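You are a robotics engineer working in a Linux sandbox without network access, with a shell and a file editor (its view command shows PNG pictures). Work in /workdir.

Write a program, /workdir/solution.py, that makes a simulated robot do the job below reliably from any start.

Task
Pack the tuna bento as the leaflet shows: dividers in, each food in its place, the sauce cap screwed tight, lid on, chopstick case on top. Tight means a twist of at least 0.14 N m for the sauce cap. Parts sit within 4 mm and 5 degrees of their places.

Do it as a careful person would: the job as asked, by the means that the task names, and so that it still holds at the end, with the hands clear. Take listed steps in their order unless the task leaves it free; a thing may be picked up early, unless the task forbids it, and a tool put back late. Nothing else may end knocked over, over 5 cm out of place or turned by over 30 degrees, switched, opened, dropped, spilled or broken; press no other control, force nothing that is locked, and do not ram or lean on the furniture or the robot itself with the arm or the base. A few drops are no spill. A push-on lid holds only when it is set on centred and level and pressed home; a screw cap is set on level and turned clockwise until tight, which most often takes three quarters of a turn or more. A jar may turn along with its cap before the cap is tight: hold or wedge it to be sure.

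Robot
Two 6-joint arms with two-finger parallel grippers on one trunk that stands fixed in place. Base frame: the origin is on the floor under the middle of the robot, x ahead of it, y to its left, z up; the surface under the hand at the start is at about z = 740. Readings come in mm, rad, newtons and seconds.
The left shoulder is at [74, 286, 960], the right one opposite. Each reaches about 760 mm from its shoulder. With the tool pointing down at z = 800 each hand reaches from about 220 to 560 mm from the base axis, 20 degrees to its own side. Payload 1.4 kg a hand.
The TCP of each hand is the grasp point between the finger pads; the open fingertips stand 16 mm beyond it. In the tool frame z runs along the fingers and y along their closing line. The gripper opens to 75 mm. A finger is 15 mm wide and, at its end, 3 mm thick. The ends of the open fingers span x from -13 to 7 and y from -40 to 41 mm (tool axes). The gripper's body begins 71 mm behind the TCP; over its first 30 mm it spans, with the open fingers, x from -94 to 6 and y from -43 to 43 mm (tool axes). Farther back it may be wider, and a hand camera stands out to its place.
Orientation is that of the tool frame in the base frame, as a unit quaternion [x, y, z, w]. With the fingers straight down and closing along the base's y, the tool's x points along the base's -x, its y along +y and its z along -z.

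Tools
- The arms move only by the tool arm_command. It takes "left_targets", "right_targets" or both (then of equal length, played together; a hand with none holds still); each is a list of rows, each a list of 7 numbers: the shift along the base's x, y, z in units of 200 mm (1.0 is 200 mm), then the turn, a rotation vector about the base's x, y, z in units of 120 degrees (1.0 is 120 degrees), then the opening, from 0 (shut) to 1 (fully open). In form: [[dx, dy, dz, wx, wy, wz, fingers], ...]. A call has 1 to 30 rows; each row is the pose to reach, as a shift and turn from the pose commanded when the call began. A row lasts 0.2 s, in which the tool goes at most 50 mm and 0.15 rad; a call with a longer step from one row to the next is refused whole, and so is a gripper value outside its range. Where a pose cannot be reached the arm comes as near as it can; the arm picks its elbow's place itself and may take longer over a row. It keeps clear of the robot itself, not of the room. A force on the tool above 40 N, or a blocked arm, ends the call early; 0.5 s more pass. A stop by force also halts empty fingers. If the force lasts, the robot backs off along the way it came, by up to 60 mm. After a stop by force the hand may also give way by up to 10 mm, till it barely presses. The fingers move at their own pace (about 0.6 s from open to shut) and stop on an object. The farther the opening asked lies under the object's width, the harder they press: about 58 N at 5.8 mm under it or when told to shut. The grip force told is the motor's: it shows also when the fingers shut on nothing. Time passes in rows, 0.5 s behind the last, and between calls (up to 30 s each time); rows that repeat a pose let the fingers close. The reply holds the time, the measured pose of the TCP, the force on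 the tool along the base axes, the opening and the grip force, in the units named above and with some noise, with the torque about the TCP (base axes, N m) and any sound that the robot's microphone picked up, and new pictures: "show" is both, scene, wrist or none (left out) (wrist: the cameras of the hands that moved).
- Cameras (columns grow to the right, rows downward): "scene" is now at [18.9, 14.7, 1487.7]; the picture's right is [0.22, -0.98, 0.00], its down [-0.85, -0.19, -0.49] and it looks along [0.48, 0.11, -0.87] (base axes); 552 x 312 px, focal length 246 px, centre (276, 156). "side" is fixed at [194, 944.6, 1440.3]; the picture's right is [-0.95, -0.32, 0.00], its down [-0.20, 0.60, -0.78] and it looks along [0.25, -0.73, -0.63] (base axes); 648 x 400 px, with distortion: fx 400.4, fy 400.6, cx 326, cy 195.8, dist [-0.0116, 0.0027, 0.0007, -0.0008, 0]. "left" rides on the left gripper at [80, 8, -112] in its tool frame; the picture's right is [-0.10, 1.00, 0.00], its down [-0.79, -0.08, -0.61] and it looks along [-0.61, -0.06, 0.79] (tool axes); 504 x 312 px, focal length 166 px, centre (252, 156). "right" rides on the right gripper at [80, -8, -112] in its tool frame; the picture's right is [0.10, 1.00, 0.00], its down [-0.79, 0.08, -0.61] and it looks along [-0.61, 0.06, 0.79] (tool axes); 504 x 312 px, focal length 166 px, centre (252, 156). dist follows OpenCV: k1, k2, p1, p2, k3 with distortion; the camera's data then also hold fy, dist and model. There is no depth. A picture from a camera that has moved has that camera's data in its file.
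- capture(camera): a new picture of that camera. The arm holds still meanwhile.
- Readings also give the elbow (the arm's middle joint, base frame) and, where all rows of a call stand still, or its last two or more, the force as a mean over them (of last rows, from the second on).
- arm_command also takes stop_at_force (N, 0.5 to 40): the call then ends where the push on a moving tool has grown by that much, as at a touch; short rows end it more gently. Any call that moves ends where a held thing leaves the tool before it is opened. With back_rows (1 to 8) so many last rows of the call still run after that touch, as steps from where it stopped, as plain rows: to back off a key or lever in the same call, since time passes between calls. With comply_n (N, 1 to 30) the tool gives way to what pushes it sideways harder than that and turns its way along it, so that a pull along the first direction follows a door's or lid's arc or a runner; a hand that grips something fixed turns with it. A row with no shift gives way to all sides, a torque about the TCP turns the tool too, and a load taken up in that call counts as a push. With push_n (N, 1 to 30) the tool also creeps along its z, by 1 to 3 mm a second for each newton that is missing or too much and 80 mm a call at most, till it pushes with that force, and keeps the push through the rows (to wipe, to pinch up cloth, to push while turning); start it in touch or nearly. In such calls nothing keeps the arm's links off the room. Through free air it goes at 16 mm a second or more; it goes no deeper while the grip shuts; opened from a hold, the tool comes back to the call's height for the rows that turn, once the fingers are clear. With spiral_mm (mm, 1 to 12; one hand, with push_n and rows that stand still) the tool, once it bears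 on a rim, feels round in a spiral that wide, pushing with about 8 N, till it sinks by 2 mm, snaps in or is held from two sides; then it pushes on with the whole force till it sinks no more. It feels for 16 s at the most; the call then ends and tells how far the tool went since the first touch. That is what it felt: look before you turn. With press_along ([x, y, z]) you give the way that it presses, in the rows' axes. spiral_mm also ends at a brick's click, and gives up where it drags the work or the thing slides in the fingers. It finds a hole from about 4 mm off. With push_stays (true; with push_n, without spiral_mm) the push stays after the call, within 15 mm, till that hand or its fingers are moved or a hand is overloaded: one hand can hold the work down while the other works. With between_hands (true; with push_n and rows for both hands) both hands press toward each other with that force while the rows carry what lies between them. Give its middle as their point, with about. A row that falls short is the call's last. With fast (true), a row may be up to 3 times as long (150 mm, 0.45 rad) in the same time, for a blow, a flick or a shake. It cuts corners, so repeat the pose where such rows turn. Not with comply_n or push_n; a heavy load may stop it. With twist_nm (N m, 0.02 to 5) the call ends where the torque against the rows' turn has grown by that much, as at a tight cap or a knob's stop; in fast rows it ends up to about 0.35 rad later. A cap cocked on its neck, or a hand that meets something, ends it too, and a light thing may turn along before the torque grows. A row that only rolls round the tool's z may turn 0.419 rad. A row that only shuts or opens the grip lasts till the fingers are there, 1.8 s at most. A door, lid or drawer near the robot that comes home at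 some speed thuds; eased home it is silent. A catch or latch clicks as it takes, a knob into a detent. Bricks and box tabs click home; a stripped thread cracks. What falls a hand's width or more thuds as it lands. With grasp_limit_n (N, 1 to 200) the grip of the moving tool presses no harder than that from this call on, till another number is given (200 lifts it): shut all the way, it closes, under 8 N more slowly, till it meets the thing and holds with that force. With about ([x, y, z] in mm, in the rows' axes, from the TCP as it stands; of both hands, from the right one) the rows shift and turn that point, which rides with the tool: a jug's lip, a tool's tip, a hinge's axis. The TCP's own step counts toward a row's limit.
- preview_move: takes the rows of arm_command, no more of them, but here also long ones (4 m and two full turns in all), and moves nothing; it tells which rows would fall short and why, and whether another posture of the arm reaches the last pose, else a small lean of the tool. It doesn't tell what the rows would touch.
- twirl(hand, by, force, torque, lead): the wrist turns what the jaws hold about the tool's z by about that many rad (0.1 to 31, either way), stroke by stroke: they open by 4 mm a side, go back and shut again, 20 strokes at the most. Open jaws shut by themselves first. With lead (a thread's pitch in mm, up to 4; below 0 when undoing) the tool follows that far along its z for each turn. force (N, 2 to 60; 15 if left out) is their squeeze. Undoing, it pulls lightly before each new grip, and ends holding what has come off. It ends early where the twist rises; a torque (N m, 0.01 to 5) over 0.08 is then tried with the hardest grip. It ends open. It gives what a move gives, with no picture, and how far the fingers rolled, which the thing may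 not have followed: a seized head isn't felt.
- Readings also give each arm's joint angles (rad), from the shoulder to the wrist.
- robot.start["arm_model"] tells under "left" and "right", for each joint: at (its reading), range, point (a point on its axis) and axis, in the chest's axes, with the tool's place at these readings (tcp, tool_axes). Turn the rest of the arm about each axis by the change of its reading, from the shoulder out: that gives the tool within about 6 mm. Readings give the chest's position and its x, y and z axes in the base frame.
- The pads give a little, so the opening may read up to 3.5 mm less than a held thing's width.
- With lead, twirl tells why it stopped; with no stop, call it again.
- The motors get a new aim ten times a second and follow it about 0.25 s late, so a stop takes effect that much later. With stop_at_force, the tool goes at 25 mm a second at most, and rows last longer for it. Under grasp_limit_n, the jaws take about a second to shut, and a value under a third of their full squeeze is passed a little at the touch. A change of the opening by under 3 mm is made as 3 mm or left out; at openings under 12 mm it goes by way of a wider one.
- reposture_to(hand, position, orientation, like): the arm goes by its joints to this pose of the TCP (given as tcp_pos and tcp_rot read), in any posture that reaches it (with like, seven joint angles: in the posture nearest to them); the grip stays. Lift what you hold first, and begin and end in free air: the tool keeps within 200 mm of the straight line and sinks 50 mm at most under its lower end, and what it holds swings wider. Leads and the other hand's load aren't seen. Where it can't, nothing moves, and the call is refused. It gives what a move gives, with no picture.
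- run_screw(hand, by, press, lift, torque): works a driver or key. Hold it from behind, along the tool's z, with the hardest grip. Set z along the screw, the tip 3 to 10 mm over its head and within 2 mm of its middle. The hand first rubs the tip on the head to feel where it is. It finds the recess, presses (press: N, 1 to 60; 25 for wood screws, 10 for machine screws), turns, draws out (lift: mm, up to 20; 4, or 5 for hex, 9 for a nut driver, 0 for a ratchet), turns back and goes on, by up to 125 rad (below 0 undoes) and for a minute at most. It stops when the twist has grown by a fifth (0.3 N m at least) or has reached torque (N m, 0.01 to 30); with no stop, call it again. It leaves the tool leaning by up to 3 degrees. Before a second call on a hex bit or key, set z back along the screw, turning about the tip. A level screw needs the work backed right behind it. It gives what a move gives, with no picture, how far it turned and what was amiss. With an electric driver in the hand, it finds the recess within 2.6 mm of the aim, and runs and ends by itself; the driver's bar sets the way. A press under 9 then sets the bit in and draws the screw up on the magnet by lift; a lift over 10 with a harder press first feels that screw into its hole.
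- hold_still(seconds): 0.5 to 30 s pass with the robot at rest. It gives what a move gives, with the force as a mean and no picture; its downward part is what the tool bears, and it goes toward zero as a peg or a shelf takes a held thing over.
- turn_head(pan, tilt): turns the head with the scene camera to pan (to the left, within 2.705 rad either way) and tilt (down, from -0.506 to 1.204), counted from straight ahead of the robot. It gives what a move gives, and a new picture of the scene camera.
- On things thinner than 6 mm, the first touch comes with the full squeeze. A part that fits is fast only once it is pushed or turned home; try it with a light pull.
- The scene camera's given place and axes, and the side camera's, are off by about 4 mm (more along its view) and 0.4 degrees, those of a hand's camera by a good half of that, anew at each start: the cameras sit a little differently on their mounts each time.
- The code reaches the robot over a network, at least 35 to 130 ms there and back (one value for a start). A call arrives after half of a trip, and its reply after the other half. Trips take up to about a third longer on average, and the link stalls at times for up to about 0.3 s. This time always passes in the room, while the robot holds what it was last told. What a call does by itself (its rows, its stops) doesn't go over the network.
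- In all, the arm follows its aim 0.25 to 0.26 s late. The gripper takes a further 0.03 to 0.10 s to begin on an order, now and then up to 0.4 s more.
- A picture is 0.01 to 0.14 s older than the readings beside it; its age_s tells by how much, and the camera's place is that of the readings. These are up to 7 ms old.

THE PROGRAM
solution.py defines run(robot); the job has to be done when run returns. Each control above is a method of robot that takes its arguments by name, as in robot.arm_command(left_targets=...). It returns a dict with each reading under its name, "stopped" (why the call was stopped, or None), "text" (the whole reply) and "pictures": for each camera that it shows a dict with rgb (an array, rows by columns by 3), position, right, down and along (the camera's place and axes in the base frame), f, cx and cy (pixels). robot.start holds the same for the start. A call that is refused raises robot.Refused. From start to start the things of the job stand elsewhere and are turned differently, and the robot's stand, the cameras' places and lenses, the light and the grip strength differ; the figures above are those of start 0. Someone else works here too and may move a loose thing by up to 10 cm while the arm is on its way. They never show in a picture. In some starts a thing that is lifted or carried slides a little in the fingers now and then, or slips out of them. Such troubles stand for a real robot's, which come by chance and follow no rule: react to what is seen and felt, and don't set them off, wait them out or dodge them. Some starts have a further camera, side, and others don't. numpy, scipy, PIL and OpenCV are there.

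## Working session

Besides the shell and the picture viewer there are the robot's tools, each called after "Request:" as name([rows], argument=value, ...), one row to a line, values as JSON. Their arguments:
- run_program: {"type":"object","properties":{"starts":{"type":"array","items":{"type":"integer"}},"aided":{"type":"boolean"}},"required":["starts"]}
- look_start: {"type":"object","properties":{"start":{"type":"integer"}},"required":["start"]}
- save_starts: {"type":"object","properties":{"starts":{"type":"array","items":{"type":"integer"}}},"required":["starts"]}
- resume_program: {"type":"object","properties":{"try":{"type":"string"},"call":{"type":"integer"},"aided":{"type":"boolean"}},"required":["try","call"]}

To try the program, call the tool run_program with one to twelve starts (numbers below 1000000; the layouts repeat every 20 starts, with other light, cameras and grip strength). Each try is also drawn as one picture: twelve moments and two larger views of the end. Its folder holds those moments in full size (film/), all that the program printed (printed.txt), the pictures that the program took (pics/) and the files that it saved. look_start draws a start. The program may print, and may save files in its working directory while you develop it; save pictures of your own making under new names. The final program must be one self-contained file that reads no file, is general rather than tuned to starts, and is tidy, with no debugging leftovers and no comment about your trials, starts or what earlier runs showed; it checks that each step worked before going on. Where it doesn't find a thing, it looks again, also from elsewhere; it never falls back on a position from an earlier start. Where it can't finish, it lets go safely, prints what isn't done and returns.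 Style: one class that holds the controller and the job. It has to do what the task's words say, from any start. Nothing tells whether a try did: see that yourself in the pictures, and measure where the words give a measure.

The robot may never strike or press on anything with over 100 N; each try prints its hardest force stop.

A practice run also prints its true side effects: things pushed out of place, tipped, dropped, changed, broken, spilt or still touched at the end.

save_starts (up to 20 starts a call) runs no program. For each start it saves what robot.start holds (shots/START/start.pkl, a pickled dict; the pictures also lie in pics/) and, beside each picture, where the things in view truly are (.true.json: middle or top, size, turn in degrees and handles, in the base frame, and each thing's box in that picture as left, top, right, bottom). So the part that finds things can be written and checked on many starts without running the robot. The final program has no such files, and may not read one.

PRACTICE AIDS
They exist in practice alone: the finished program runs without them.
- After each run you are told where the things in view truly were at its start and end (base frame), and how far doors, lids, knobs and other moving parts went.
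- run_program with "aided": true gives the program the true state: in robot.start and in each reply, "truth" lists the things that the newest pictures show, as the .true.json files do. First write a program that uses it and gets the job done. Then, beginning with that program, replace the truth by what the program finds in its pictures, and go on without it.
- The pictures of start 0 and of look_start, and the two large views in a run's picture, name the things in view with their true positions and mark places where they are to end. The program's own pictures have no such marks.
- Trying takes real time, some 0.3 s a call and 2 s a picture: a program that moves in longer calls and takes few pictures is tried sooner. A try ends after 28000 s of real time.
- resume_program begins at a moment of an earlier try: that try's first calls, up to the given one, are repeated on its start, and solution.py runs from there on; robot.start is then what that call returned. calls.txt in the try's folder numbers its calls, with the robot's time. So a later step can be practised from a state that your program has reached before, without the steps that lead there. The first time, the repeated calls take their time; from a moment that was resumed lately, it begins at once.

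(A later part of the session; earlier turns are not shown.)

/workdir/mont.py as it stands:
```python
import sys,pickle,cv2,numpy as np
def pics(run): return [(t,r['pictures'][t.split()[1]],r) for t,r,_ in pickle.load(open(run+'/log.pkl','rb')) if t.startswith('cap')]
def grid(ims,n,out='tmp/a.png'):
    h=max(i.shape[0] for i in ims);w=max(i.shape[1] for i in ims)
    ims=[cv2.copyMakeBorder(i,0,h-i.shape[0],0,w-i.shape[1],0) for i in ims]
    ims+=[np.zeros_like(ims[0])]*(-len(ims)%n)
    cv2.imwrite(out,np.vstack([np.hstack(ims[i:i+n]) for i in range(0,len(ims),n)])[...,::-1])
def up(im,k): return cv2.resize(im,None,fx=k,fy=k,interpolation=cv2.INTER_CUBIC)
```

```bash
cd /workdir; cat src/15_vision.py src/20_class.py src/25_track.py
```

```text
# ---------------------------------------------------------------- pictures

LEVELS = 44
OPPONENT = np.array([[0.7, -0.7, 0], [0.4, 0.4, -0.8], [0.23, 0.23, 0.23]], np.float32)


def colour_features(rgb):
    total = rgb.sum(-1) + 30
    return 100 * np.stack([np.log(total / 480), (rgb[..., 0] - rgb[..., 1]) / total,
                           (rgb[..., 1] - rgb[..., 2]) / total], -1)


def colour_table():
    """For each material and colour bin: from 1 (looks like it) to -1 (looks like something else)."""
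    level = (np.arange(LEVELS) + 0.5)**2 * 400 / LEVELS**2
    features = colour_features(np.c_[tuple(grid(level, level, level))])
    fits = []
    for values in COLOURS.values():
        mean, spread, (ya, yb, ab) = np.reshape(values, (3, 3))
        cov = np.outer(spread, spread) * [[1, ya, yb], [ya, 1, ab], [yb, ab, 1]] + np.diag([0, 0.4, 0.4])
        away = features - mean
        fits.append(-4 * np.log1p((away @ inv(cov) * away).sum(1) / 5) - np.log(np.linalg.det(cov)) / 2)
    fits = np.array(fits)
    rivals = [np.delete(fits, k, 0).max(0).clip(-13) for k in range(len(fits))]
    return np.clip((fits - rivals + 1.2) / 2.5, -1, 1).astype(np.float32)


LIKENESS = colour_table()


def board_balance(rgb):
    """Gains that give the board its usual hue, or None where too little of it is in the picture."""
    pixels = rgb[::4, ::4].reshape(-1, 3) + 1.0
    pixels = pixels[(pixels[:, 1] > 1.1 * pixels.mean()) & (pixels[:, 0] < 252)]
    hue = pixels / pixels[:, 1:2] / [1.105, 1, 0.765]
    hue = hue[(abs(hue[:, 0] - 1) < 0.09) & (abs(hue[:, 2] - 1) < 0.13)]
    return 1 / np.median(hue, 0) if len(hue) > 350 else None


def make_view(picture, gains):
    rgb = picture['rgb'].astype(np.float32)
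    rgb *= (gains * 105 / rgb.mean()).astype(np.float32)
    level = np.minimum(np.sqrt(cv2.GaussianBlur(rgb, (0, 0), 0.5) / 400) * LEVELS, LEVELS - 1).astype(np.int32)
    pose = shift(*picture['position'])
    pose[:3, :3] = Rotation.from_matrix(np.c_[picture['right'], picture['down'], picture['along']]).as_matrix()
    return SimpleNamespace(pose=pose, hand=None, f=picture['f'], centre=np.array([picture['cx'], picture['cy']]) - 0.5,
                           bins=(level[..., 0] * LEVELS + level[..., 1]) * LEVELS + level[..., 2],
                           colour=cv2.GaussianBlur(rgb @ OPPONENT.T, (0, 0), 0.6),
                           free=np.ones(rgb.shape[:2], np.uint8))


def project(view, points):
    """Pixels of points given in the camera's frame."""
    return points[..., :2] / np.maximum(points[..., 2:], 1) * view.f + view.centre


def look_up(view, pixels):
    """Colour bins at these pixels, and whether the pixels show the room rather than the hand."""
    rows, columns = view.free.shape
    u, v = np.moveaxis((pixels + 0.5).astype(np.int32), -1, 0)
    inside = (u > 0) & (u < columns - 1) & (v > 0) & (v < rows - 1)
    index = np.where(inside, v * columns + u, 0)
    return view.bins.ravel()[index], inside & (view.free.ravel()[index] > 0)


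def mask_hand(view, opening):
    """Marks the pixels that the view's own fingers and gripper cover."""
    to_camera = inv(CAMERA_MOUNT[view.hand])
    parts = [finger[(finger[:, 2] <= top) & (finger[:, 2] >= top - 30)]
             for finger in finger_points(opening, 6) for top in (16, -2, -26, -44)]
    for part in parts + [np.c_[tuple(grid([-94, 8], [-48, 48], [-69, -101]))]]:
        hull = cv2.convexHull(project(view, carry(to_camera, part)).round().astype(np.int32))
        cv2.fillConvexPoly(view.free, hull, 0)
        cv2.polylines(view.free, [hull], True, 0, 7)


def hidden(eye, points, blocks):
    """Which points lie behind one of the blocks, which are (inverse poses, half sizes)."""
    into, half = blocks
    if not len(half):
        return np.zeros(len(points), bool)
    start = carry(into, eye[None])
    ray = carry(into, points) - start + 1e-9
    enter, leave = (-np.sign(ray) * half[:, None] - start) / ray, (np.sign(ray) * half[:, None] - start) / ray
    enter, leave = enter.max(-1), leave.min(-1)
    return ((enter < leave) & (enter > 0) & (enter < 1 - 2.5 / norm(ray, axis=-1))).any(0)


def agreement(view, shape, poses, blocks):
    """How many pixels speak for each pose less those against it, and how many pixels the shape covers in view.

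    poses and blocks are in the camera's frame; what is hidden is judged at the first pose.
    """
    points = carry(poses[0], shape.points)
    keep = (shape.normal[shape.face] @ poses[0, :3, :3].T * unit(points)).sum(1) < 0.45
    keep[keep] = ~hidden(np.zeros(3), points[keep], blocks)
    if shape.lined:
        keep &= ~hidden(inv(poses[0])[:3, 3], shape.points, (shift(*-shape.boxes[:, 0].T), shape.boxes[:, 1] - 1))
    poses, face = poses.astype(np.float32), shape.face[keep]
    points = carry(poses, shape.points[keep].astype(np.float32))
    normals = shape.normal[face].astype(np.float32) @ np.swapaxes(poses[:, :3, :3], 1, 2)
    bins, seen = look_up(view, project(view, points))
    cover = np.maximum(-np.einsum('pnk,pnk->pn', normals, points), 0) / np.maximum(points[..., 2], 30)**3
    cover = cover * (seen & (points[..., 2] > 30)) * shape.patch * view.f**2
    return (cover * LIKENESS[shape.material[face], bins]).sum(1), cover.sum(1)


def search(sights, shape, pose, cov, rng, rounds=5, count=160):
    """The pose near this one (cov: in the shape's own frame) that the colours speak for most.

    sights are (view, pose from the frame of `pose` to the camera's, blocks).  Returns the pose, the agreeing
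    area in square mm, averaged over the views, and the share of the visible area that agrees.
    """
    def rate(steps):
        poses = pose @ twist(steps)
        rated = np.array([agreement(view, shape, to_camera @ poses, blocks) for view, to_camera, blocks in sights])
        return np.tensordot(pixel_area, rated, 1) / max(1, (rated[:, 1, 0] > 0).sum())

    pixel_area = np.array([(max((to_camera @ pose)[2, 3], 30) / view.f)**2 for view, to_camera, _ in sights])
    size = 4 * np.prod(np.sort(shape.half)[1:])
    root = np.linalg.cholesky(cov + 1e-10 * np.eye(6))
    mean, spread = np.zeros(6), 1.3 * np.eye(6)
    for _ in range(rounds):
        draws = np.vstack([mean, mean + rng.standard_normal((count, 6)) @ spread.T])
        merit = 40 * rate(draws @ root.T)[0] / size - (draws**2).sum(1) / 2
        best = draws[np.argsort(-merit)[:count // 10]]
        mean = np.average(best, 0, np.linspace(1, 0.1, len(best)))
        spread = np.linalg.cholesky(np.cov(best.T) + 0.1 * spread @ spread.T)
    area, cover = rate((root @ mean)[None])[:, 0]
    return pose @ twist(root @ mean), area, area / max(cover, 0.15 * size)


def edge_points(view, shape, pose, blocks):
    """Points along the edges that show at this pose, their normals in the picture, and the faces on either side."""
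    facing = ((inv(pose)[:3, 3] - shape.middle) * shape.normal).sum(1) > 0
    sides = np.where(facing[shape.sides[:, :1]], shape.sides, shape.sides[:, ::-1])
    crease = facing[sides[:, 1]] | shape.lined
    shows = facing[sides[:, 0]] & (~crease | (np.diff(shape.material[sides])[:, 0] != 0))
    length = np.cumsum(norm(shape.ends[:, 1] - shape.ends[:, 0], axis=1) * shows)
    count = int(np.clip(length[-1] / 2, 2, 240))
    along = (np.arange(count) + 0.5) / count * length[-1]
    edge = np.searchsorted(length, along)
    tangent = unit(shape.ends[edge, 1] - shape.ends[edge, 0])
    points = shape.ends[edge, 1] - tangent * (length[edge] - along)[:, None]
    seen = carry(pose, points)
    pixels = project(view, seen)
    normal = unit(project(view, carry(pose, points + tangent)) - pixels)[:, ::-1] * [1, -1]
    inward = project(view, carry(pose, points + unit(shape.middle[sides[edge, 0]] - points))) - pixels
    normal *= -np.sign((inward * normal).sum(1, keepdims=True))
    keep = look_up(view, pixels)[1] & (seen[:, 2] > 30) & ~hidden(np.zeros(3), seen, blocks)
    return points[keep], pixels[keep], normal[keep], shape.material[sides[edge[keep]]], crease[edge[keep]]


def find_edges(view, shape, pixels, normal, materials, crease, reach):
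    """Offset of the picture's edge along each normal, and its weight.

    The materials' likeness tells roughly where the edge is; the steepest change of colour tells exactly.
    """
    steps = np.arange(-reach - 3, reach + 3.01, 0.5)
    line = (pixels[:, None] + normal[:, None] * steps[:, None]).astype(np.float32)
    bins, seen = look_up(view, line)
    belongs = np.where(crease[:, None], (LIKENESS[materials[:, :1], bins] - LIKENESS[materials[:, 1:], bins]) / 2,
                       LIKENESS[np.unique(shape.material)[:, None, None], bins].max(0))
    drop = sum(belongs[:, 6 - k:len(steps) - 6 - k] - belongs[:, 6 + k:len(steps) - 6 + k] for k in (1, 2, 3, 4)) / 8
    rows = np.arange(len(pixels))[:, None]
    rough = (drop * (1 - 0.3 * (steps[6:-6] / reach)**2)).argmax(1)[:, None] + 6
    colour = cv2.remap(view.colour, line[..., 0], line[..., 1], cv2.INTER_CUBIC, borderMode=cv2.BORDER_REPLICATE)
    near = colour[rows, rough + np.arange(-6, 7)]
    profile = (near * unit(near[:, 2:5].sum(1) - near[:, 8:11].sum(1))[:, None]).sum(-1)
    slope = profile[:, :-4] - profile[:, 4:]
    peak = slope[:, 1:-1].argmax(1)[:, None] + 1
    before, top, after = slope[rows, peak + [-1, 0, 1]].T
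    offset = steps[rough + peak - 4][:, 0] + (before - after) / 4 / np.minimum(before - 2 * top + after, -1e-3)
    good = (top > 4) & (top >= np.maximum(before, after)) & seen[rows, rough + [-3, 3]].all(1)
    good &= drop[rows, rough - 6][:, 0] > 0.25
    return np.where(good, offset, 0), good / (0.3 + 5 / np.maximum(top, 1))**2


def fit_edges(view, shape, pose, cov, blocks, reaches=(4, 3, 2, 2)):
    """Fits the shape's edges, starting from a pose (camera frame) that is known within cov.

    Returns the pose that the edges alone ask for, its information matrix and the share of edge points found.
    A seventh unknown takes up how much blur widens the outline.
    """
    prior = np.zeros((7, 7))
    prior[:6, :6], prior[6, 6] = inv(cov + 1e-8 * np.eye(6)), 1 / 0.45**2
    state = np.zeros(7)
    for reach in reaches:
        now = pose @ twist(state[:6])
        points, pixels, normal, materials, crease = edge_points(view, shape, now, blocks)
        if len(points) < 12:
            return pose, np.zeros((6, 6)), 0.0
        offset, weight = find_edges(view, shape, pixels, normal, materials, crease, reach)
        seen = carry(now, points)
        pull = np.c_[normal, -(normal * seen[:, :2]).sum(1) / seen[:, 2]] * view.f / seen[:, 2:] @ now[:3, :3]
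        slopes = np.c_[pull, np.cross(points, pull), ~crease | shape.lined]
        wanted = offset + slopes[:, :6] @ state[:6]
        for _ in range(4):
            miss = wanted - slopes @ state
            weighted = slopes.T * weight * min(1, 60 / len(points)) / (1 + (miss / (0.25 * reach))**2)
            info, force = weighted @ slopes, weighted @ wanted
            state = np.linalg.solve(info + prior, force)
    share = np.mean((weight > 0) & (abs(wanted - slopes @ state) < 0.9))
    blur = info[:6, 6] / (info[6, 6] + prior[6, 6])
    info, force = info[:6, :6] - np.outer(blur, info[6, :6]), force[:6] - blur * force[6]
    return pose @ twist(np.linalg.solve(info + 1e-3 * prior[:6, :6], force + 1e-3 * prior[:6, :6] @ state[:6])), \
        info, share


# ---------------------------------------------------------------- the controller and the job

KINDS = (['box', 'lid', 'case', 'long divider'] + ['short divider'] * 2 + ['tuna'] * 3 + ['omelette'] * 2
         + ['rice ball'] * 2 + ['ginger cup', 'bean cup'] + ['roll'] * 2 + ['pot', 'cap'])
PARKED = {'left': np.array([1.25, -0.15, 1.5, 1.4, 0, 0]), 'right': np.array([-0.15, -0.4, 1.3, 1.4, 0, 0])}
JOINT_LEVER = np.array([400, 450, 450, 250, 180, 120])


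class BentoPacker:
    def __init__(self, robot):
        self.robot = robot
        self.rng = np.random.default_rng(0)
        self.arms = {hand: SimpleNamespace(q=None, goal=None, command=None, slack=np.zeros(6), width=75.0,
                                           opening=75.0, errors=ERROR_MEAN.copy(), rows=np.arange(36) + 36 * k)
                     for k, hand in enumerate(SIDE)}
        self.things = [SimpleNamespace(kind=kind, shape=SHAPES.get(kind), pose=None, hand=None,
                                       rows=np.arange(6) + 72 + 6 * k) for k, kind in enumerate(KINDS)]
        self.box, self.lid, self.case = self.things[:3]
        self.pot, self.cap = self.things[-2:]
        self.cov = np.diag(np.r_[ERROR_SPREAD, ERROR_SPREAD, np.zeros(6 * len(KINDS))]**2)
        self.gains = {}
        self.take_readings(robot.start)

    # ------------------------------------------------------------ moving the arms

    def take_readings(self, reply):
        for hand, arm in self.arms.items():
            angles, side = reply[hand + '_joint angles'], SIDE[hand]
            tool = forward(hand, [-side * angles[0], angles[1], angles[3], angles[4],
                                  side * (angles[5] - np.pi / 2), side * angles[6]])
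            tool[:3, 3] = reply[hand + '_tcp_pos']
            self.joints_moved(arm, inverse(hand, tool))
            arm.width = reply[hand + '_width']
        return reply

    def joints_moved(self, arm, q):
        """Follows the joints' play; the wandering part of the errors is forgotten with the way covered."""
        if arm.q is not None:
            moved = np.sign(q - arm.q) * np.maximum(abs(q - arm.q) - 0.0015, 0)
            arm.slack = np.clip(arm.slack + moved / 0.003, -1, 1)
            kept, rows = np.exp(-norm(moved) / 0.6 - 0.2 * np.minimum(abs(moved) / 0.01, 1)), arm.rows[WANDER]
            arm.errors[WANDER] *= kept
            self.cov[rows] *= kept[:, None]
            self.cov[:, rows] *= kept
            self.cov[rows, rows] += (1 - kept**2) * ERROR_SPREAD[WANDER]**2
        arm.q = q

    def tool(self, hand):
        arm = self.arms[hand]
        return true_tool(hand, arm.q, arm.slack, arm.errors)

    def joints_for(self, hand, tools):
        """The readings at which the tool truly has these poses, coming from where the arm is."""
        arm, q = self.arms[hand], inverse(hand, tools)
        for _ in range(3):
            slack = np.clip(arm.slack + (q - arm.q) / 0.006, -1, 1)
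            q = inverse(hand, forward(hand, q) @ inv(true_tool(hand, q, slack, arm.errors)) @ tools)
        return q

    def regain_command(self, hand):
        """Rows count from the commanded pose, which is unknown at the start and after a stop: set it anew."""
        arm = self.arms[hand]
        q = np.clip(arm.q, JOINT_LOW, JOINT_HIGH)
        tool = forward(hand, q)
        arm.command, arm.goal = q, q
        try:
            self.take_readings(self.robot.reposture_to(hand=hand, position=tool[:3, 3].tolist(),
                                                       orientation=Rotation.from_matrix(tool[:3, :3]).as_quat().tolist()))
        except self.robot.Refused:
            arm.command = arm.q

    def play(self, hand, commands, opening=None, **options):
        """Runs the arm through these joint commands; returns the last reply, or None if it was stopped."""
        arm = self.arms[hand]
        if arm.command is None:
            self.regain_command(hand)
        arm.opening = arm.opening if opening is None else float(np.clip(opening, 0, 75))
        dense = [arm.command]
        for q in commands:
            step = untwist(inv(forward(hand, dense[-1])) @ forward(hand, q))
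            count = int(max(norm(step[:3]) / 44, norm(step[3:]) / 0.135, abs(q - dense[-1]).max() / 0.15)) + 1
            dense += list(np.linspace(dense[-1], q, count + 1)[1:])
        for first in range(1, len(dense), 30):
            start, tools = forward(hand, arm.command), forward(hand, dense[first:first + 30])
            rows = np.c_[(tools - start)[:, :3, 3] / 200, untwist(tools @ inv(start))[:, 3:] / (120 * DEG),
                         np.full(len(tools), arm.opening / 75)]
            reply = self.take_readings(self.robot.arm_command(**{hand + '_targets': rows.tolist()}, **options))
            arm.command = dense[first + len(tools) - 1]
            if reply['stopped'] or any('out of reach' in key for key in reply):
                for each in self.arms.values():
                    each.command, each.goal = None, each.q
                return None
        return reply

    def follow(self, hand, path, opening=None, rest=2, **options):
        """Follows a path of readings, each joint led by as much as friction holds it back."""
        arm = self.arms[hand]
        if arm.command is None:
            self.regain_command(hand)
        path = np.vstack([arm.goal, path])
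        lag = friction_lag(hand, path)
        lead, commands = np.clip((arm.command - arm.goal) / lag[0], -1, 1), []
        for k in range(1, len(path)):
            lead = np.clip(lead + (path[k] - path[k - 1]) / 0.004, -1, 1)
            commands.append(path[k] + lead * lag[k])
        arm.goal = path[-1]
        return self.play(hand, commands + commands[-1:] * rest, opening, **options)

    def sweep(self, hand, goal):
        """A path by the joints from where the arm is, which slows down towards its end."""
        start = self.arms[hand].q if self.arms[hand].command is None else self.arms[hand].goal
        step = untwist(inv(forward(hand, start)) @ forward(hand, goal))
        count = max(norm(step[:3]) / 34, norm(step[3:]) / 0.11, abs(goal - start).max() / 0.11, 1)
        share = np.r_[np.linspace(0, 1 - 0.5 / count, int(count) + 2)[1:], 1 - 0.15 / count, 1]
        return start + share[:, None] * (goal - start)

    def settle(self, hand, goal, tolerance=0.7, tries=5):
        """Works the joints up to these readings against their friction."""
        arm = self.arms[hand]
        for attempt in range(tries):
            miss = untwist(inv(forward(hand, goal)) @ forward(hand, arm.q))
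            if arm.command is None or max(norm(miss[:3]), norm(miss[3:]) * 125) < tolerance:
                break
            way, held, lag = goal - arm.q, arm.command - arm.q, friction_lag(hand, goal)
            lead = np.where(held * way > 0, np.maximum(abs(held) + 0.001 * attempt, 0.8 * lag), 0.85 * lag)
            command = np.where(abs(way) * JOINT_LEVER > 0.45 * tolerance, goal + np.sign(way) * lead, arm.command)
            self.play(hand, [command] * 3)
        arm.goal = goal

    # ------------------------------------------------------------ seeing

    def view_of(self, camera, picture):
        balance = board_balance(picture['rgb'])
        if balance is not None:
            self.gains[camera] = (self.gains.get(camera, balance) * 3 + balance) / 4
        view = make_view(picture, self.gains.get(camera, np.ones(3)))
        if camera in self.arms:
            arm = self.arms[camera]
            self.joints_moved(arm, inverse(camera, view.pose @ inv(CAMERA_MOUNT[camera])))
            view.hand, view.q, view.slack = camera, arm.q, arm.slack
            mask_hand(view, arm.width)
        return view

    def picture(self, camera):
        return self.view_of(camera, self.robot.capture(camera=camera)['pictures'][camera])

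    def camera(self, view):
        if view.hand is None:
            return view.pose
        errors = self.arms[view.hand].errors
        return true_tool(view.hand, view.q, view.slack, errors) @ true_mount(view.hand, errors)

    def where(self, thing):
        """A held thing's pose is kept in the tool's frame."""
        return thing.pose if thing.hand is None else self.tool(thing.hand) @ thing.pose

    def blocks(self, frame=np.eye(4), without=()):
        """The boxes that stand for all known things but these, in this frame."""
        known = [thing for thing in self.things if thing.pose is not None and all(thing is not x for x in without)]
        into = [shift(*-thing.shape.boxes[:, 0].T) @ inv(self.where(thing)) @ frame for thing in known]
        return (np.concatenate(into + [np.zeros((0, 4, 4))]),
                np.concatenate([thing.shape.boxes[:, 1] for thing in known] + [np.zeros((0, 3))]))

    def sights(self, views, thing):
        return [(view, inv(self.camera(view)), self.blocks(self.camera(view), [thing])) for view in views]

    def spread(self, thing, pose, sideways, up, tilt, yaw):
        """Covariance in a thing's own frame, from spreads along and about the room's axes."""
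        yaw = yaw if thing.shape.period or tilt_of(pose) > 1 else 0
        axes = np.kron(np.eye(2), pose[:3, :3])
        return axes.T @ np.diag(np.square([sideways, sideways, up, tilt, tilt, yaw])) @ axes

    def assume(self, thing, pose, cov, hand=None):
        """Starts a thing's estimate afresh."""
        thing.pose, thing.hand = pose, hand
        self.cov[thing.rows], self.cov[:, thing.rows] = 0, 0
        self.cov[np.ix_(thing.rows, thing.rows)] = cov

    def loosen(self, thing, sideways, up=0.0, tilt=0.0, yaw=0.0):
        self.cov[np.ix_(thing.rows, thing.rows)] += self.spread(thing, self.where(thing), sideways, up, tilt, yaw)

    def expect(self, view, thing, change=np.zeros(42)):
        """The thing's pose in the camera's frame, and its slopes by the arm's errors and the thing's pose."""
        changes = change + np.vstack([np.zeros(42), 1e-5 * np.eye(42)])
        errors = self.arms[view.hand].errors + changes[:, :36]
        camera = true_mount(view.hand, errors)
        if thing.hand is None:
            camera = true_tool(view.hand, view.q, view.slack, errors) @ camera
        poses = inv(camera) @ thing.pose @ twist(changes[:, 36:])
        return poses[0], untwist(inv(poses[0]) @ poses[1:]).T / 1e-5

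    def fuse(self, view, thing, seen, info, limit):
        """Kalman update with a pose seen by a hand's camera; refused if it surprises by more than limit."""
        rows = np.r_[self.arms[view.hand].rows, thing.rows]
        noise = np.diag(np.square([0.15] * 3 + [0.2 / thing.shape.half.max()] * 3))
        change = np.zeros(len(self.cov))
        for _ in range(3):
            expected, slopes = self.expect(view, thing, change[rows])
            news = untwist(inv(expected) @ seen) + slopes @ change[rows]
            shared = self.cov[:, rows] @ slopes.T
            trust = np.linalg.solve(np.eye(6) + info @ (1.01 * slopes @ shared[rows] + noise), info)
            change = shared @ trust @ news
        if news @ trust @ news > limit:
            return False
        self.cov -= shared @ trust @ shared.T
        self.cov = (self.cov + self.cov.T) / 2
        for arm in self.arms.values():
            arm.errors = arm.errors + change[arm.rows]
        for other in self.things:
            if other.pose is not None:
                other.pose = other.pose @ twist(change[other.rows])
        return True

    def observe(self, view, thing, limit=35):
        """Looks for the thing where it is expected and takes in what the view shows; False if it isn't there."""
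        rows = np.r_[self.arms[view.hand].rows, thing.rows]
        pose, slopes = self.expect(view, thing)
        cov = slopes @ self.cov[np.ix_(rows, rows)] @ slopes.T
        blocks = self.blocks(self.camera(view), [thing])
        if thing.hand and self.arms[view.hand].width > 18:
            view = SimpleNamespace(**{**vars(view), 'free': np.ones_like(view.free)})
        blur = np.sqrt(np.trace(cov[:3, :3]) + np.trace(cov[3:, 3:]) * thing.shape.half.max()**2)
        start, _, share = search([(view, np.eye(4), blocks)], thing.shape, pose, cov, self.rng,
                                 int(np.clip(2 * np.log(blur), 0, 7)))
        if blur > 8:
            cov = cov * (8 / blur)**2 + np.diag(np.square([1.5] * 3 + [0.015] * 3))
        seen, info, found = fit_edges(view, thing.shape, start, 4 * cov, blocks,
                                      (8, 5, 3, 2, 2) if thing.shape.half.max() > 50 and blur > 4 else (3, 2, 2))
        return share > 0.2 and found > 0.3 and self.fuse(view, thing, seen, info, limit)
```

```bash
cd /workdir; cat exp/data1.py; cat dev.py; cat tmp/off.py; cat tmp/t1.py; cat tmp/summ.txt | head -60
```

```text
import os; os.environ['OMP_NUM_THREADS']='1'
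import sys; sys.path.insert(0,'/workdir')
from dev import *
def run(robot):
    s=Dev(robot); rng=np.random.default_rng(int(robot.start['left_tcp_pos'][0]*10))
    try:
        s.note(robot.start,'start')
        for h in SIDE:
            s.sync(h); s.follow(h,s.jpath(h,PARK[h]),tag='park')
        s.note(robot.turn_head(pan=0.1,tilt=1.05),'head')
        box=s.truth('bento box')[0]; rack=s.truth('long divider')[0]['centre']; things=list(s.last['truth'])
        B=shift(*box['centre'])@turn(2,np.radians(box['yaw']))
        t=np.linspace(-1,1,5); rim=carry(B,np.array([[120*a,84*b,27] for a in t for b in t if max(abs(a),abs(b))==1]))
        def free(h,Q,zmin):
            T=forward(h,Q); P=carry(T,HANDPTS); L=links(h,Q)
            return (P[...,2].min(-1)>zmin)&((P[...,0]<rack[0]+225+.5*(P[...,2]-740))|(P[...,2]>1040)).all(-1)&((P[...,0]>200)|(P[...,2]>930)).all(-1)&(Q>LOW).all(-1)&(Q<HIGH).all(-1)&(P[...,1].min(-1)>rack[1]-680)
        def sample(h,c,spread,z,tilt,n=3000):
            T=shift(c[0]+rng.uniform(-spread,spread/2,n),c[1]+rng.uniform(-spread,spread,n),rng.uniform(*z,n))@turn(2,rng.uniform(-3.1,3.1,n))@turn(0,rng.uniform(-tilt,tilt,n))@turn(1,rng.uniform(-tilt,tilt,n))@FLIP
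            return inverse(h,T)
        def goto(h,q,zmin,tag):
            a=s.arm[h]; path=s.jpath(h,q)
            if not free(h,np.array(path),zmin-3).all():
                up=lambda q:inverse(h,shift(-.08*(forward(h,q)[0,3]-60),0,max(10,930-forward(h,q)[2,3]))@forward(h,q))
                if not(free(h,np.linspace(up(a.goal),up(q),12),zmin-3).all()): return False
                s.follow(h,s.jpath(h,up(a.goal)),hold=0); s.follow(h,s.jpath(h,up(q)),hold=0); path=s.jpath(h,q)
            r=s.follow(h,path,hold=3,tag=tag,show='wrist')
            if r.get('halt'): s.sync(h)
            return True
        for h in SIDE:
            Q=sample(h,box['centre'],260,(850,1000),.4,30000); uv=project(forward(h,Q)@MOUNT[h],rim)
            vis=(uv[...,0]>10)&(uv[...,0]<494)&(uv[...,1]>8)&(uv[...,1]<300)&~((uv[...,1]>125)&(abs(uv[...,0]-252)<115))
            Q=Q[free(h,Q,835)&(vis.sum(1)>=11)][:(18 if h=='left' else 12)]
            s.follow(h,s.jpath(h,np.array([-SIDE[h]*.3,.1,1.5,1.5,0,0])),hold=0)
            for q in Q: goto(h,q,835,'box')
            if h=='left':
                for name,c in(('rack',rack),('lid',s.truth('bento lid')[0]['centre'])):
                    Q=sample(h,c,150,(850,920),.25); uv=project(forward(h,Q)@MOUNT[h],np.array([c]))[:,0]
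                    for q in Q[free(h,Q,830)&(abs(uv[:,0]-252)<60)&(abs(uv[:,1]-90)<35)][:2]: goto(h,q,830,name)
            else:
                for x,dy,z in((330,-200,930),(440,-200,930),(440,-380,930),(330,-380,930)):
                    q=inverse(h,shift(x+rack[0]-400,rack[1]+dy,z)@turn(2,np.arctan2(rack[1]+dy+300,x+rack[0]-460))@turn(1,.15)@FLIP)
                    if free(h,q,830): goto(h,q,830,'over')
                for t in sorted([t for t in things if max(t['size'])<60],key=lambda t:t['centre'][1]):
                    Q=sample(h,t['centre'],120,(835,870),.3,8000); uv=project(forward(h,Q)@MOUNT[h],np.array([t['centre']]))[:,0]
                    for q in Q[free(h,Q,820)&(abs(uv[:,0]-252)<60)&(abs(uv[:,1]-95)<35)][:1]: goto(h,q,820,'food')
            s.follow(h,s.jpath(h,inverse(h,shift(-30,0,max(0,960-forward(h,s.arm[h].goal)[2,3]))@forward(h,s.arm[h].goal)).clip(LOW,HIGH)),hold=0)
            s.follow(h,s.jpath(h,np.array([s.arm[h].goal[0],-.1,1.5,1.5,0,0])),hold=0)
            s.follow(h,s.jpath(h,PARK[h]),tag='park')
        s.note(robot.capture(camera='scene'),'scene')
    finally: s.save()
import pickle,time
from types import SimpleNamespace
from geo import *
np.set_printoptions(precision=2,suppress=True,linewidth=170)
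MOUNT={'left':twist([79.4,8.1,-111.5,-.4957,-.5477,1.6020]),'right':twist([79.4,-7.6,-112.0,-.5333,-.4845,1.4160])}
BAND=np.array([5.5,26,10,9,14.5,12])*1e-3
PARK={h:np.array([SIDE[h]*1.25,-.15,1.5,1.4,0,0]) for h in SIDE}
class Dev:
    def __init__(s,robot):
        s.robot=robot; s.last=dict(robot.start); s.log=[]; s.arm={}; s.t0=time.time()
        for h in SIDE:
            q=joints(h,s.last); s.arm[h]=SimpleNamespace(q=q,cmd=q.copy(),slack=np.zeros(6),opening=s.last[h+'_width'],goal=q.copy())
    def note(s,r,tag,hand=None):
        s.last.update(r)
        for h,a in s.arm.items():
            if h+'_tcp_pos' in r:
                T=forward(h,joints(h,r)); T[:3,3]=r[h+'_tcp_pos']; q=inverse(h,T)
                a.slack=np.clip(a.slack+np.sign(q-a.q)*np.maximum(abs(q-a.q)-.001,0)/.003,-1,1); a.q=q
        s.log.append(dict(tag=tag,hand=hand,r=r,**{h:{k:np.copy(v) for k,v in vars(a).items()} for h,a in s.arm.items()}))
        return r
    def sync(s,h,q=None):
        a=s.arm[h]; q=a.q if q is None else q; T=forward(h,q)
        r=s.robot.reposture_to(hand=h,position=T[:3,3].tolist(),orientation=Rotation.from_matrix(T[:3,:3]).as_quat().tolist())
        a.cmd=q.copy(); a.goal=q.copy(); return s.note(r,'sync',h)
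    def play(s,h,cmds,opening=None,tag='play',step=1.,**kw):
        a=s.arm[h]; a.opening=a.opening if opening is None else opening; rows=[]; prev=a.cmd
        for q in cmds:
            d=untwist(inv(forward(h,prev))@forward(h,q))
            n=int(max(norm(d[:3])/(42*step),norm(d[3:])/(.13*step),abs(q-prev).max()/.2))+1
            rows+=list(np.linspace(prev,q,n+1)[1:]); prev=q
        for i in range(0,len(rows),30):
            part=np.array(rows[i:i+30]); T0=forward(h,a.cmd); T=forward(h,part)
            R=np.c_[(T-T0)[:,:3,3]/200,untwist(T@inv(T0))[:,3:]/np.radians(120),np.full(len(T),min(1,a.opening/75))]
            k=dict(kw)
            if i+30<len(rows): k.pop('show',None)
            r=s.robot.arm_command(**{h+'_targets':R.tolist()},**k); a.cmd=part[-1]; s.note(r,tag,h)
            bad=[k+': '+str(r[k]) for k in r if 'out of reach' in k]
            if r['stopped'] or bad:
                print('STOP',tag,r['stopped'],bad); a.cmd=a.q.copy(); a.goal=a.q.copy(); r['halt']=True; break
        return r
    def band(s,h,q): return BAND
    def follow(s,h,path,opening=None,hold=2,**kw):
        a=s.arm[h]; prev=a.goal; lean=np.clip((a.cmd-a.goal)/s.band(h,prev),-1,1); cmds=[]
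        for q in path:
            lean=np.clip(lean+(q-prev)/.004,-1,1); prev=q; cmds.append(q+lean*s.band(h,q))
        a.goal=prev.copy()
        return s.play(h,cmds+[cmds[-1]]*hold,opening,**kw)
    def jpath(s,h,q):
        a=s.arm[h]; d=untwist(inv(forward(h,a.goal))@forward(h,q))
        n=int(max(norm(d[:3])/33,norm(d[3:])/.11,abs(q-a.goal).max()/.12))+1
        return list(np.linspace(a.goal,q,n+1)[1:])
    def line(s,h,T,step=25):
        T0=forward(h,s.arm[h].goal); d=untwist(inv(T0)@T); n=int(max(norm(d[:3])/step,norm(d[3:])/.1))+1
        return list(inverse(h,T0@twist(np.linspace(0,1,n+1)[1:,None]*d)))
    def settle(s,h,q,tol=1.,tries=5,**kw):
        a=s.arm[h]; a.goal=q.copy(); lever=np.array([400,450,450,250,180,120.])
        for i in range(tries):
            e=q-a.q; d=untwist(inv(forward(h,q))@forward(h,a.q))
            if norm(d[:3])<tol and norm(d[3:])<tol*.008: break
            lag=a.cmd-a.q; b=s.band(h,q); go=abs(e)*lever>.45*tol
            want=np.where(lag*e>0,np.maximum(abs(lag)+.001*(i>0),.8*b),.85*b)*np.sign(e)
            s.play(h,[np.where(go,q+want,a.cmd)]*3,tag='settle',**kw)
        return i
    def save(s):
        pickle.dump(s.log,open('log.pkl','wb')); print('real',round(time.time()-s.t0),'calls',len(s.log),'sim',s.last['t'])
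    def truth(s,name): return [t for t in s.last['truth'] if t['name']==name]
def project(cam,P,f=166.2,c=(251.5,155.5)):
    C=carry(inv(cam),P); return C[...,:2]/np.maximum(C[...,2:],1)*f+c
HANDPTS=np.array([[x,y,z] for x,z in((-13,16),(7,16),(-94,-71),(6,-71),(-94,-101),(-90,-170),(105,-90),(105,-140)) for y in(-45,45)],float)
import os; os.environ['OMP_NUM_THREADS']=os.environ['OPENBLAS_NUM_THREADS']='1'
import sys,pickle,glob,time; sys.path.insert(0,'/workdir')
from lib import *; import lib
from mont import grid as mgrid,up
np.set_printoptions(precision=2,suppress=True,linewidth=190)
NAME={'bento box':'box','seared tuna slice':'tuna','omelette slice':'omelette','cucumber roll':'roll','bento lid':'lid'}
def tpose(t): return shift(*t['centre'])@turn(2,t['yaw']*DEG)
def load(run):
    L=pickle.load(open(run+'/log.pkl','rb')); s=BentoPacker(SimpleNamespace(start=L[0]['r'])); tr={}
    for t in L[0]['r']['truth']: tr.setdefault(NAME.get(t['name'],t['name']),[]).append(t)
    return L,s,tr
def replay(L,s):
    for e in L[1:]:
        if 'left_tcp_pos' in e['r']: s.take_readings(e['r'])
        for c,p in (e['r'].get('pictures') or {}).items():
            v=s.view_of(c,p); v.rgb=p['rgb']; yield e['tag'],v
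def draw(im,v,shape,M,k=1,col=(0,255,255)):
    pts,px,n,_,_=edge_points(v,shape,M,(np.zeros((0,4,4)),np.zeros((0,3))))
    for p in px: cv2.circle(im,tuple(((p+.5)*k-.5).round().astype(int)),0 if k<4 else 1,col,-1)
from off import *
ims=[]
for run in sorted(glob.glob('runs/01[12]_*')):
    L,s,tr=load(run); B=tpose(tr['box'][0]); s.assume(s.box,B@shift(4,-5,1)@turn(2,.03),s.spread(s.box,B,7,3,.025,.05)); out={'left':[],'right':[]}; t0=time.time()
    for tag,v in replay(L,s):
        if tag!='box': continue
        M0,_=s.expect(v,s.box); ok=s.observe(v,s.box); M1,_=s.expect(v,s.box); c=np.c_[tuple(grid([-100,100],[-70,70],[27]))]
        out[v.hand].append('%.1f'%norm(carry(M0,c)-carry(M1,c),axis=1).mean() if ok else 'X')
        if not ok and len(ims)<9: im=v.rgb.copy(); draw(im,v,s.box.shape,M1); ims.append(im)
    print(run[-7:],*out['left'],'|',*out['right'],untwist(inv(B)@s.box.pose)*[1,1,1,57,57,57],round(time.time()-t0,1))
if ims: mgrid(ims,3)
== start 0 ['scene', 'right', 'left', 'side'] [267.0, 58.8, 978.5] [326.5, -219.7, 977.3] [-0.1, 0.1, 960.1] [0.222, 1.058] [('scene', 245.9, (312, 552, 3)), ('right', 166.2, (312, 504, 3)), ('left', 166.2, (312, 504, 3)), ('side', 400.4, (400, 648, 3))]
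    bean cup [575.0, -388.0, 757.0] [35.0, 35.0, 26.0] -12.0 20 [738.0, 777.0] 
    bento box [547.0, 22.0, 775.0] [247.0, 176.0, 55.0] -180.0 1 [745.0, 806.0] 
    bento lid [427.0, 489.0, 761.0] [247.0, 176.0, 22.0] -2.0 0 [750.0, 772.0] 
    cucumber roll [280.0, -327.0, 758.0] [32.0, 32.0, 24.0] -169.0 30 [738.0, 777.0] 
    cucumber roll [364.0, -145.0, 762.0] [32.0, 32.0, 24.0] 75.0 0 [750.0, 774.0] 
    ginger cup [327.0, -72.0, 763.0] [35.0, 35.0, 26.0] -1.0 0 [750.0, 776.0] 
    long divider [393.0, 70.0, 767.0] [235.0, 5.0, 34.0] -90.0 0 [750.0, 784.0] 
    omelette slice [502.0, -339.0, 761.0] [26.0, 42.0, 22.0] 98.0 0 [750.0, 772.0] 
    omelette slice [560.0, -255.0, 761.0] [26.0, 42.0, 22.0] -90.0 0 [750.0, 772.0] 
    rice ball [645.0, -111.0, 754.0] [31.0, 48.0, 29.0] 19.0 0 [740.0, 769.0] 
    rice ball [650.0, -187.0, 755.0] [31.0, 48.0, 29.0] 32.0 90 [740.0, 771.0] 
    seared tuna slice [410.0, -252.0, 758.0] [22.0, 44.0, 16.0] -47.0 0 [750.0, 766.0] 
    seared tuna slice [480.0, -215.0, 758.0] [22.0, 44.0, 16.0] -90.0 0 [750.0, 766.0] 
    seared tuna slice [560.0, -315.0, 758.0] [22.0, 44.0, 16.0] -20.0 0 [750.0, 766.0] 
    short divider [317.0, 70.0, 767.0] [164.0, 5.0, 34.0] -90.0 0 [750.0, 784.0] 
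    short divider [355.0, 70.0, 767.0] [164.0, 5.0, 34.0] -90.0 0 [750.0, 784.0] 
== start 1 ['scene', 'right', 'left', 'side'] [290.3, 165.7, 977.1] [271.3, -453.9, 1015.1] [-0.3, -0.1, 960.1] [0.286, 1.098] [('scene', 241.9, (312, 552, 3)), ('right', 166.2, (312, 504, 3)), ('left', 166.2, (312, 504, 3)), ('side', 537.3, (400, 648, 3))]
    bean cup [322.0, -199.0, 763.0] [35.0, 35.0, 26.0] -81.0 0 [750.0, 776.0] 
    bento box [482.0, 255.0, 777.0] [247.0, 176.0, 55.0] 80.0 0 [750.0, 805.0] 
    bento lid [364.0, 567.0, 761.0] [247.0, 176.0, 22.0] -178.0 0 [750.0, 772.0] 
    cucumber roll [329.0, -116.0, 762.0] [32.0, 32.0, 24.0] -41.0 0 [750.0, 774.0] 
    cucumber roll [460.0, -284.0, 757.0] [32.0, 32.0, 24.0] 36.0 24 [737.0, 777.0] 
    ginger cup [280.0, -23.0, 763.0] [35.0, 35.0, 26.0] -59.0 0 [750.0, 776.0] 
    long divider [343.0, 170.0, 767.0] [235.0, 5.0, 34.0] -90.0 0 [750.0, 784.0] 
    omelette slice [396.0, -182.0, 761.0] [26.0, 42.0, 22.0] -70.0 0 [750.0, 772.0] 
    omelette slice [510.0, -155.0, 761.0] [26.0, 42.0, 22.0] -90.0 0 [750.0, 772.0] 
    rice ball [589.0, -168.0, 754.0] [31.0, 48.0, 29.0] 172.0 0 [740.0, 769.0] 
    rice ball [608.0, -26.0, 754.0] [31.0, 48.0, 29.0] 62.0 0 [740.0, 769.0] 
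    seared tuna slice [306.0, -287.0, 753.0] [22.0, 44.0, 16.0] 54.0 16 [740.0, 767.0] 
    seared tuna slice [430.0, -115.0, 758.0] [22.0, 44.0, 16.0] -90.0 0 [750.0, 766.0] 
    seared tuna slice [456.0, -175.0, 758.0] [22.0, 44.0, 16.0] -3.0 0 [750.0, 766.0] 
    short divider [267.0, 170.0, 767.0] [164.0, 5.0, 34.0] -90.0 0 [750.0, 784.0] 
    short divider [305.0, 170.0, 767.0] [164.0, 5.0, 34.0] -90.0 0 [750.0, 784.0] 
== start 2 ['scene', 'right', 'left', 'side'] [266.2, 64.8, 978.1] [331.2, -213.3, 976.7] [0.3, 0.1, 960.0] [-0.058, 1.131] [('scene', 197.9, (312, 552, 3)), ('right', 166.2, (312, 504, 3)), ('left', 166.2, (312, 504, 3)), ('side', 390.1, (400, 648, 3))]
    bean cup [275.0, -375.0, 763.0] [35.0, 35.0, 26.0] -39.0 0 [750.0, 776.0] 
    bento box [511.0, 63.0, 775.0] [247.0, 176.0, 55.0] 166.0 2 [744.0, 807.0] 
    bento lid [440.0, 440.0, 761.0] [247.0, 176.0, 22.0] 128.0 0 [750.0, 772.0] 
    cucumber roll [288.0, -438.0, 756.0] [32.0, 32.0, 24.0] 46.0 21 [737.0, 776.0] 
    cucumber roll [419.0, -438.0, 756.0] [32.0, 32.0, 24.0] -163.0 20 [738.0, 775.0] 
    ginger cup [352.0, -336.0, 763.0] [35.0, 35.0, 26.0] -116.0 0 [750.0, 776.0] 
    long divider [343.0, 20.0, 767.0] [235.0, 5.0, 34.0] -90.0 0 [750.0, 784.0] 
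    omelette slice [506.0, -267.0, 761.0] [26.0, 42.0, 22.0] -69.0 0 [750.0, 772.0] 
    omelette slice [540.0, -323.0, 761.0] [26.0, 42.0, 22.0] -22.0 0 [750.0, 772.0] 
    rice ball [502.0, -103.0, 764.0] [31.0, 48.0, 29.0] -106.0 0 [750.0, 779.0] 
    rice ball [586.0, -246.0, 754.0] [31.0, 48.0, 29.0] -179.0 0 [740.0, 769.0] 
    seared tuna slice [252.0, -195.0, 758.0] [22.0, 44.0, 16.0] 42.0 0 [750.0, 766.0] 
    seared tuna slice [388.0, -266.0, 758.0] [22.0, 44.0, 16.0] 99.0 0 [750.0, 766.0] 
    seared tuna slice [415.0, -386.0, 758.0] [22.0, 44.0, 16.0] 88.0 0 [750.0, 766.0] 
    short divider [267.0, 20.0, 767.0] [164.0, 5.0, 34.0] -90.0 0 [750.0, 784.0] 
    short divider [305.0, 20.0, 767.0] [164.0, 5.0, 34.0] -90.0 0 [750.0, 784.0] 
== start 3 ['scene', 'right', 'left', 'side'] [323.2, 226.3, 976.8] [313.4, -108.9, 977.0] [-0.2, -0.3, 959.9] [0.229, 1.03] [('scene', 252.5, (312, 552, 3)), ('right', 166.2, (312, 504, 3)), ('left', 166.2, (312, 504, 3)), ('side', 407.6, (400, 648, 3))]
    bean cup [360.0, 77.0, 763.0] [35.0, 35.0, 26.0] -26.0 0 [750.0, 776.0] 
    bento box [562.0, 217.0, 777.0] [247.0, 176.0, 55.0] -90.0 0 [750.0, 805.0] 
    bento lid [524.0, 598.0, 761.0] [247.0, 176.0, 22.0] 168.0 0 [750.0, 772.0] 
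    cucumber roll [338.0, -105.0, 762.0] [32.0, 32.0, 24.0] -167.0 0 [750.0, 774.0] 
    cucumber roll [447.0, -34.0, 762.0] [32.0, 32.0, 24.0] 105.0 0 [750.0, 774.0] 
    ginger cup [390.0, -193.0, 763.0] [35.0, 35.0, 26.0] 129.0 0 [750.0, 776.0] 
    long divider [435.0, 218.0, 767.0] [235.0, 5.0, 34.0] -90.0 0 [750.0, 784.0] 
    omelette slice [560.0, -200.0, 761.0] [26.0, 42.0, 22.0] 59.0 0 [750.0, 772.0] 
```

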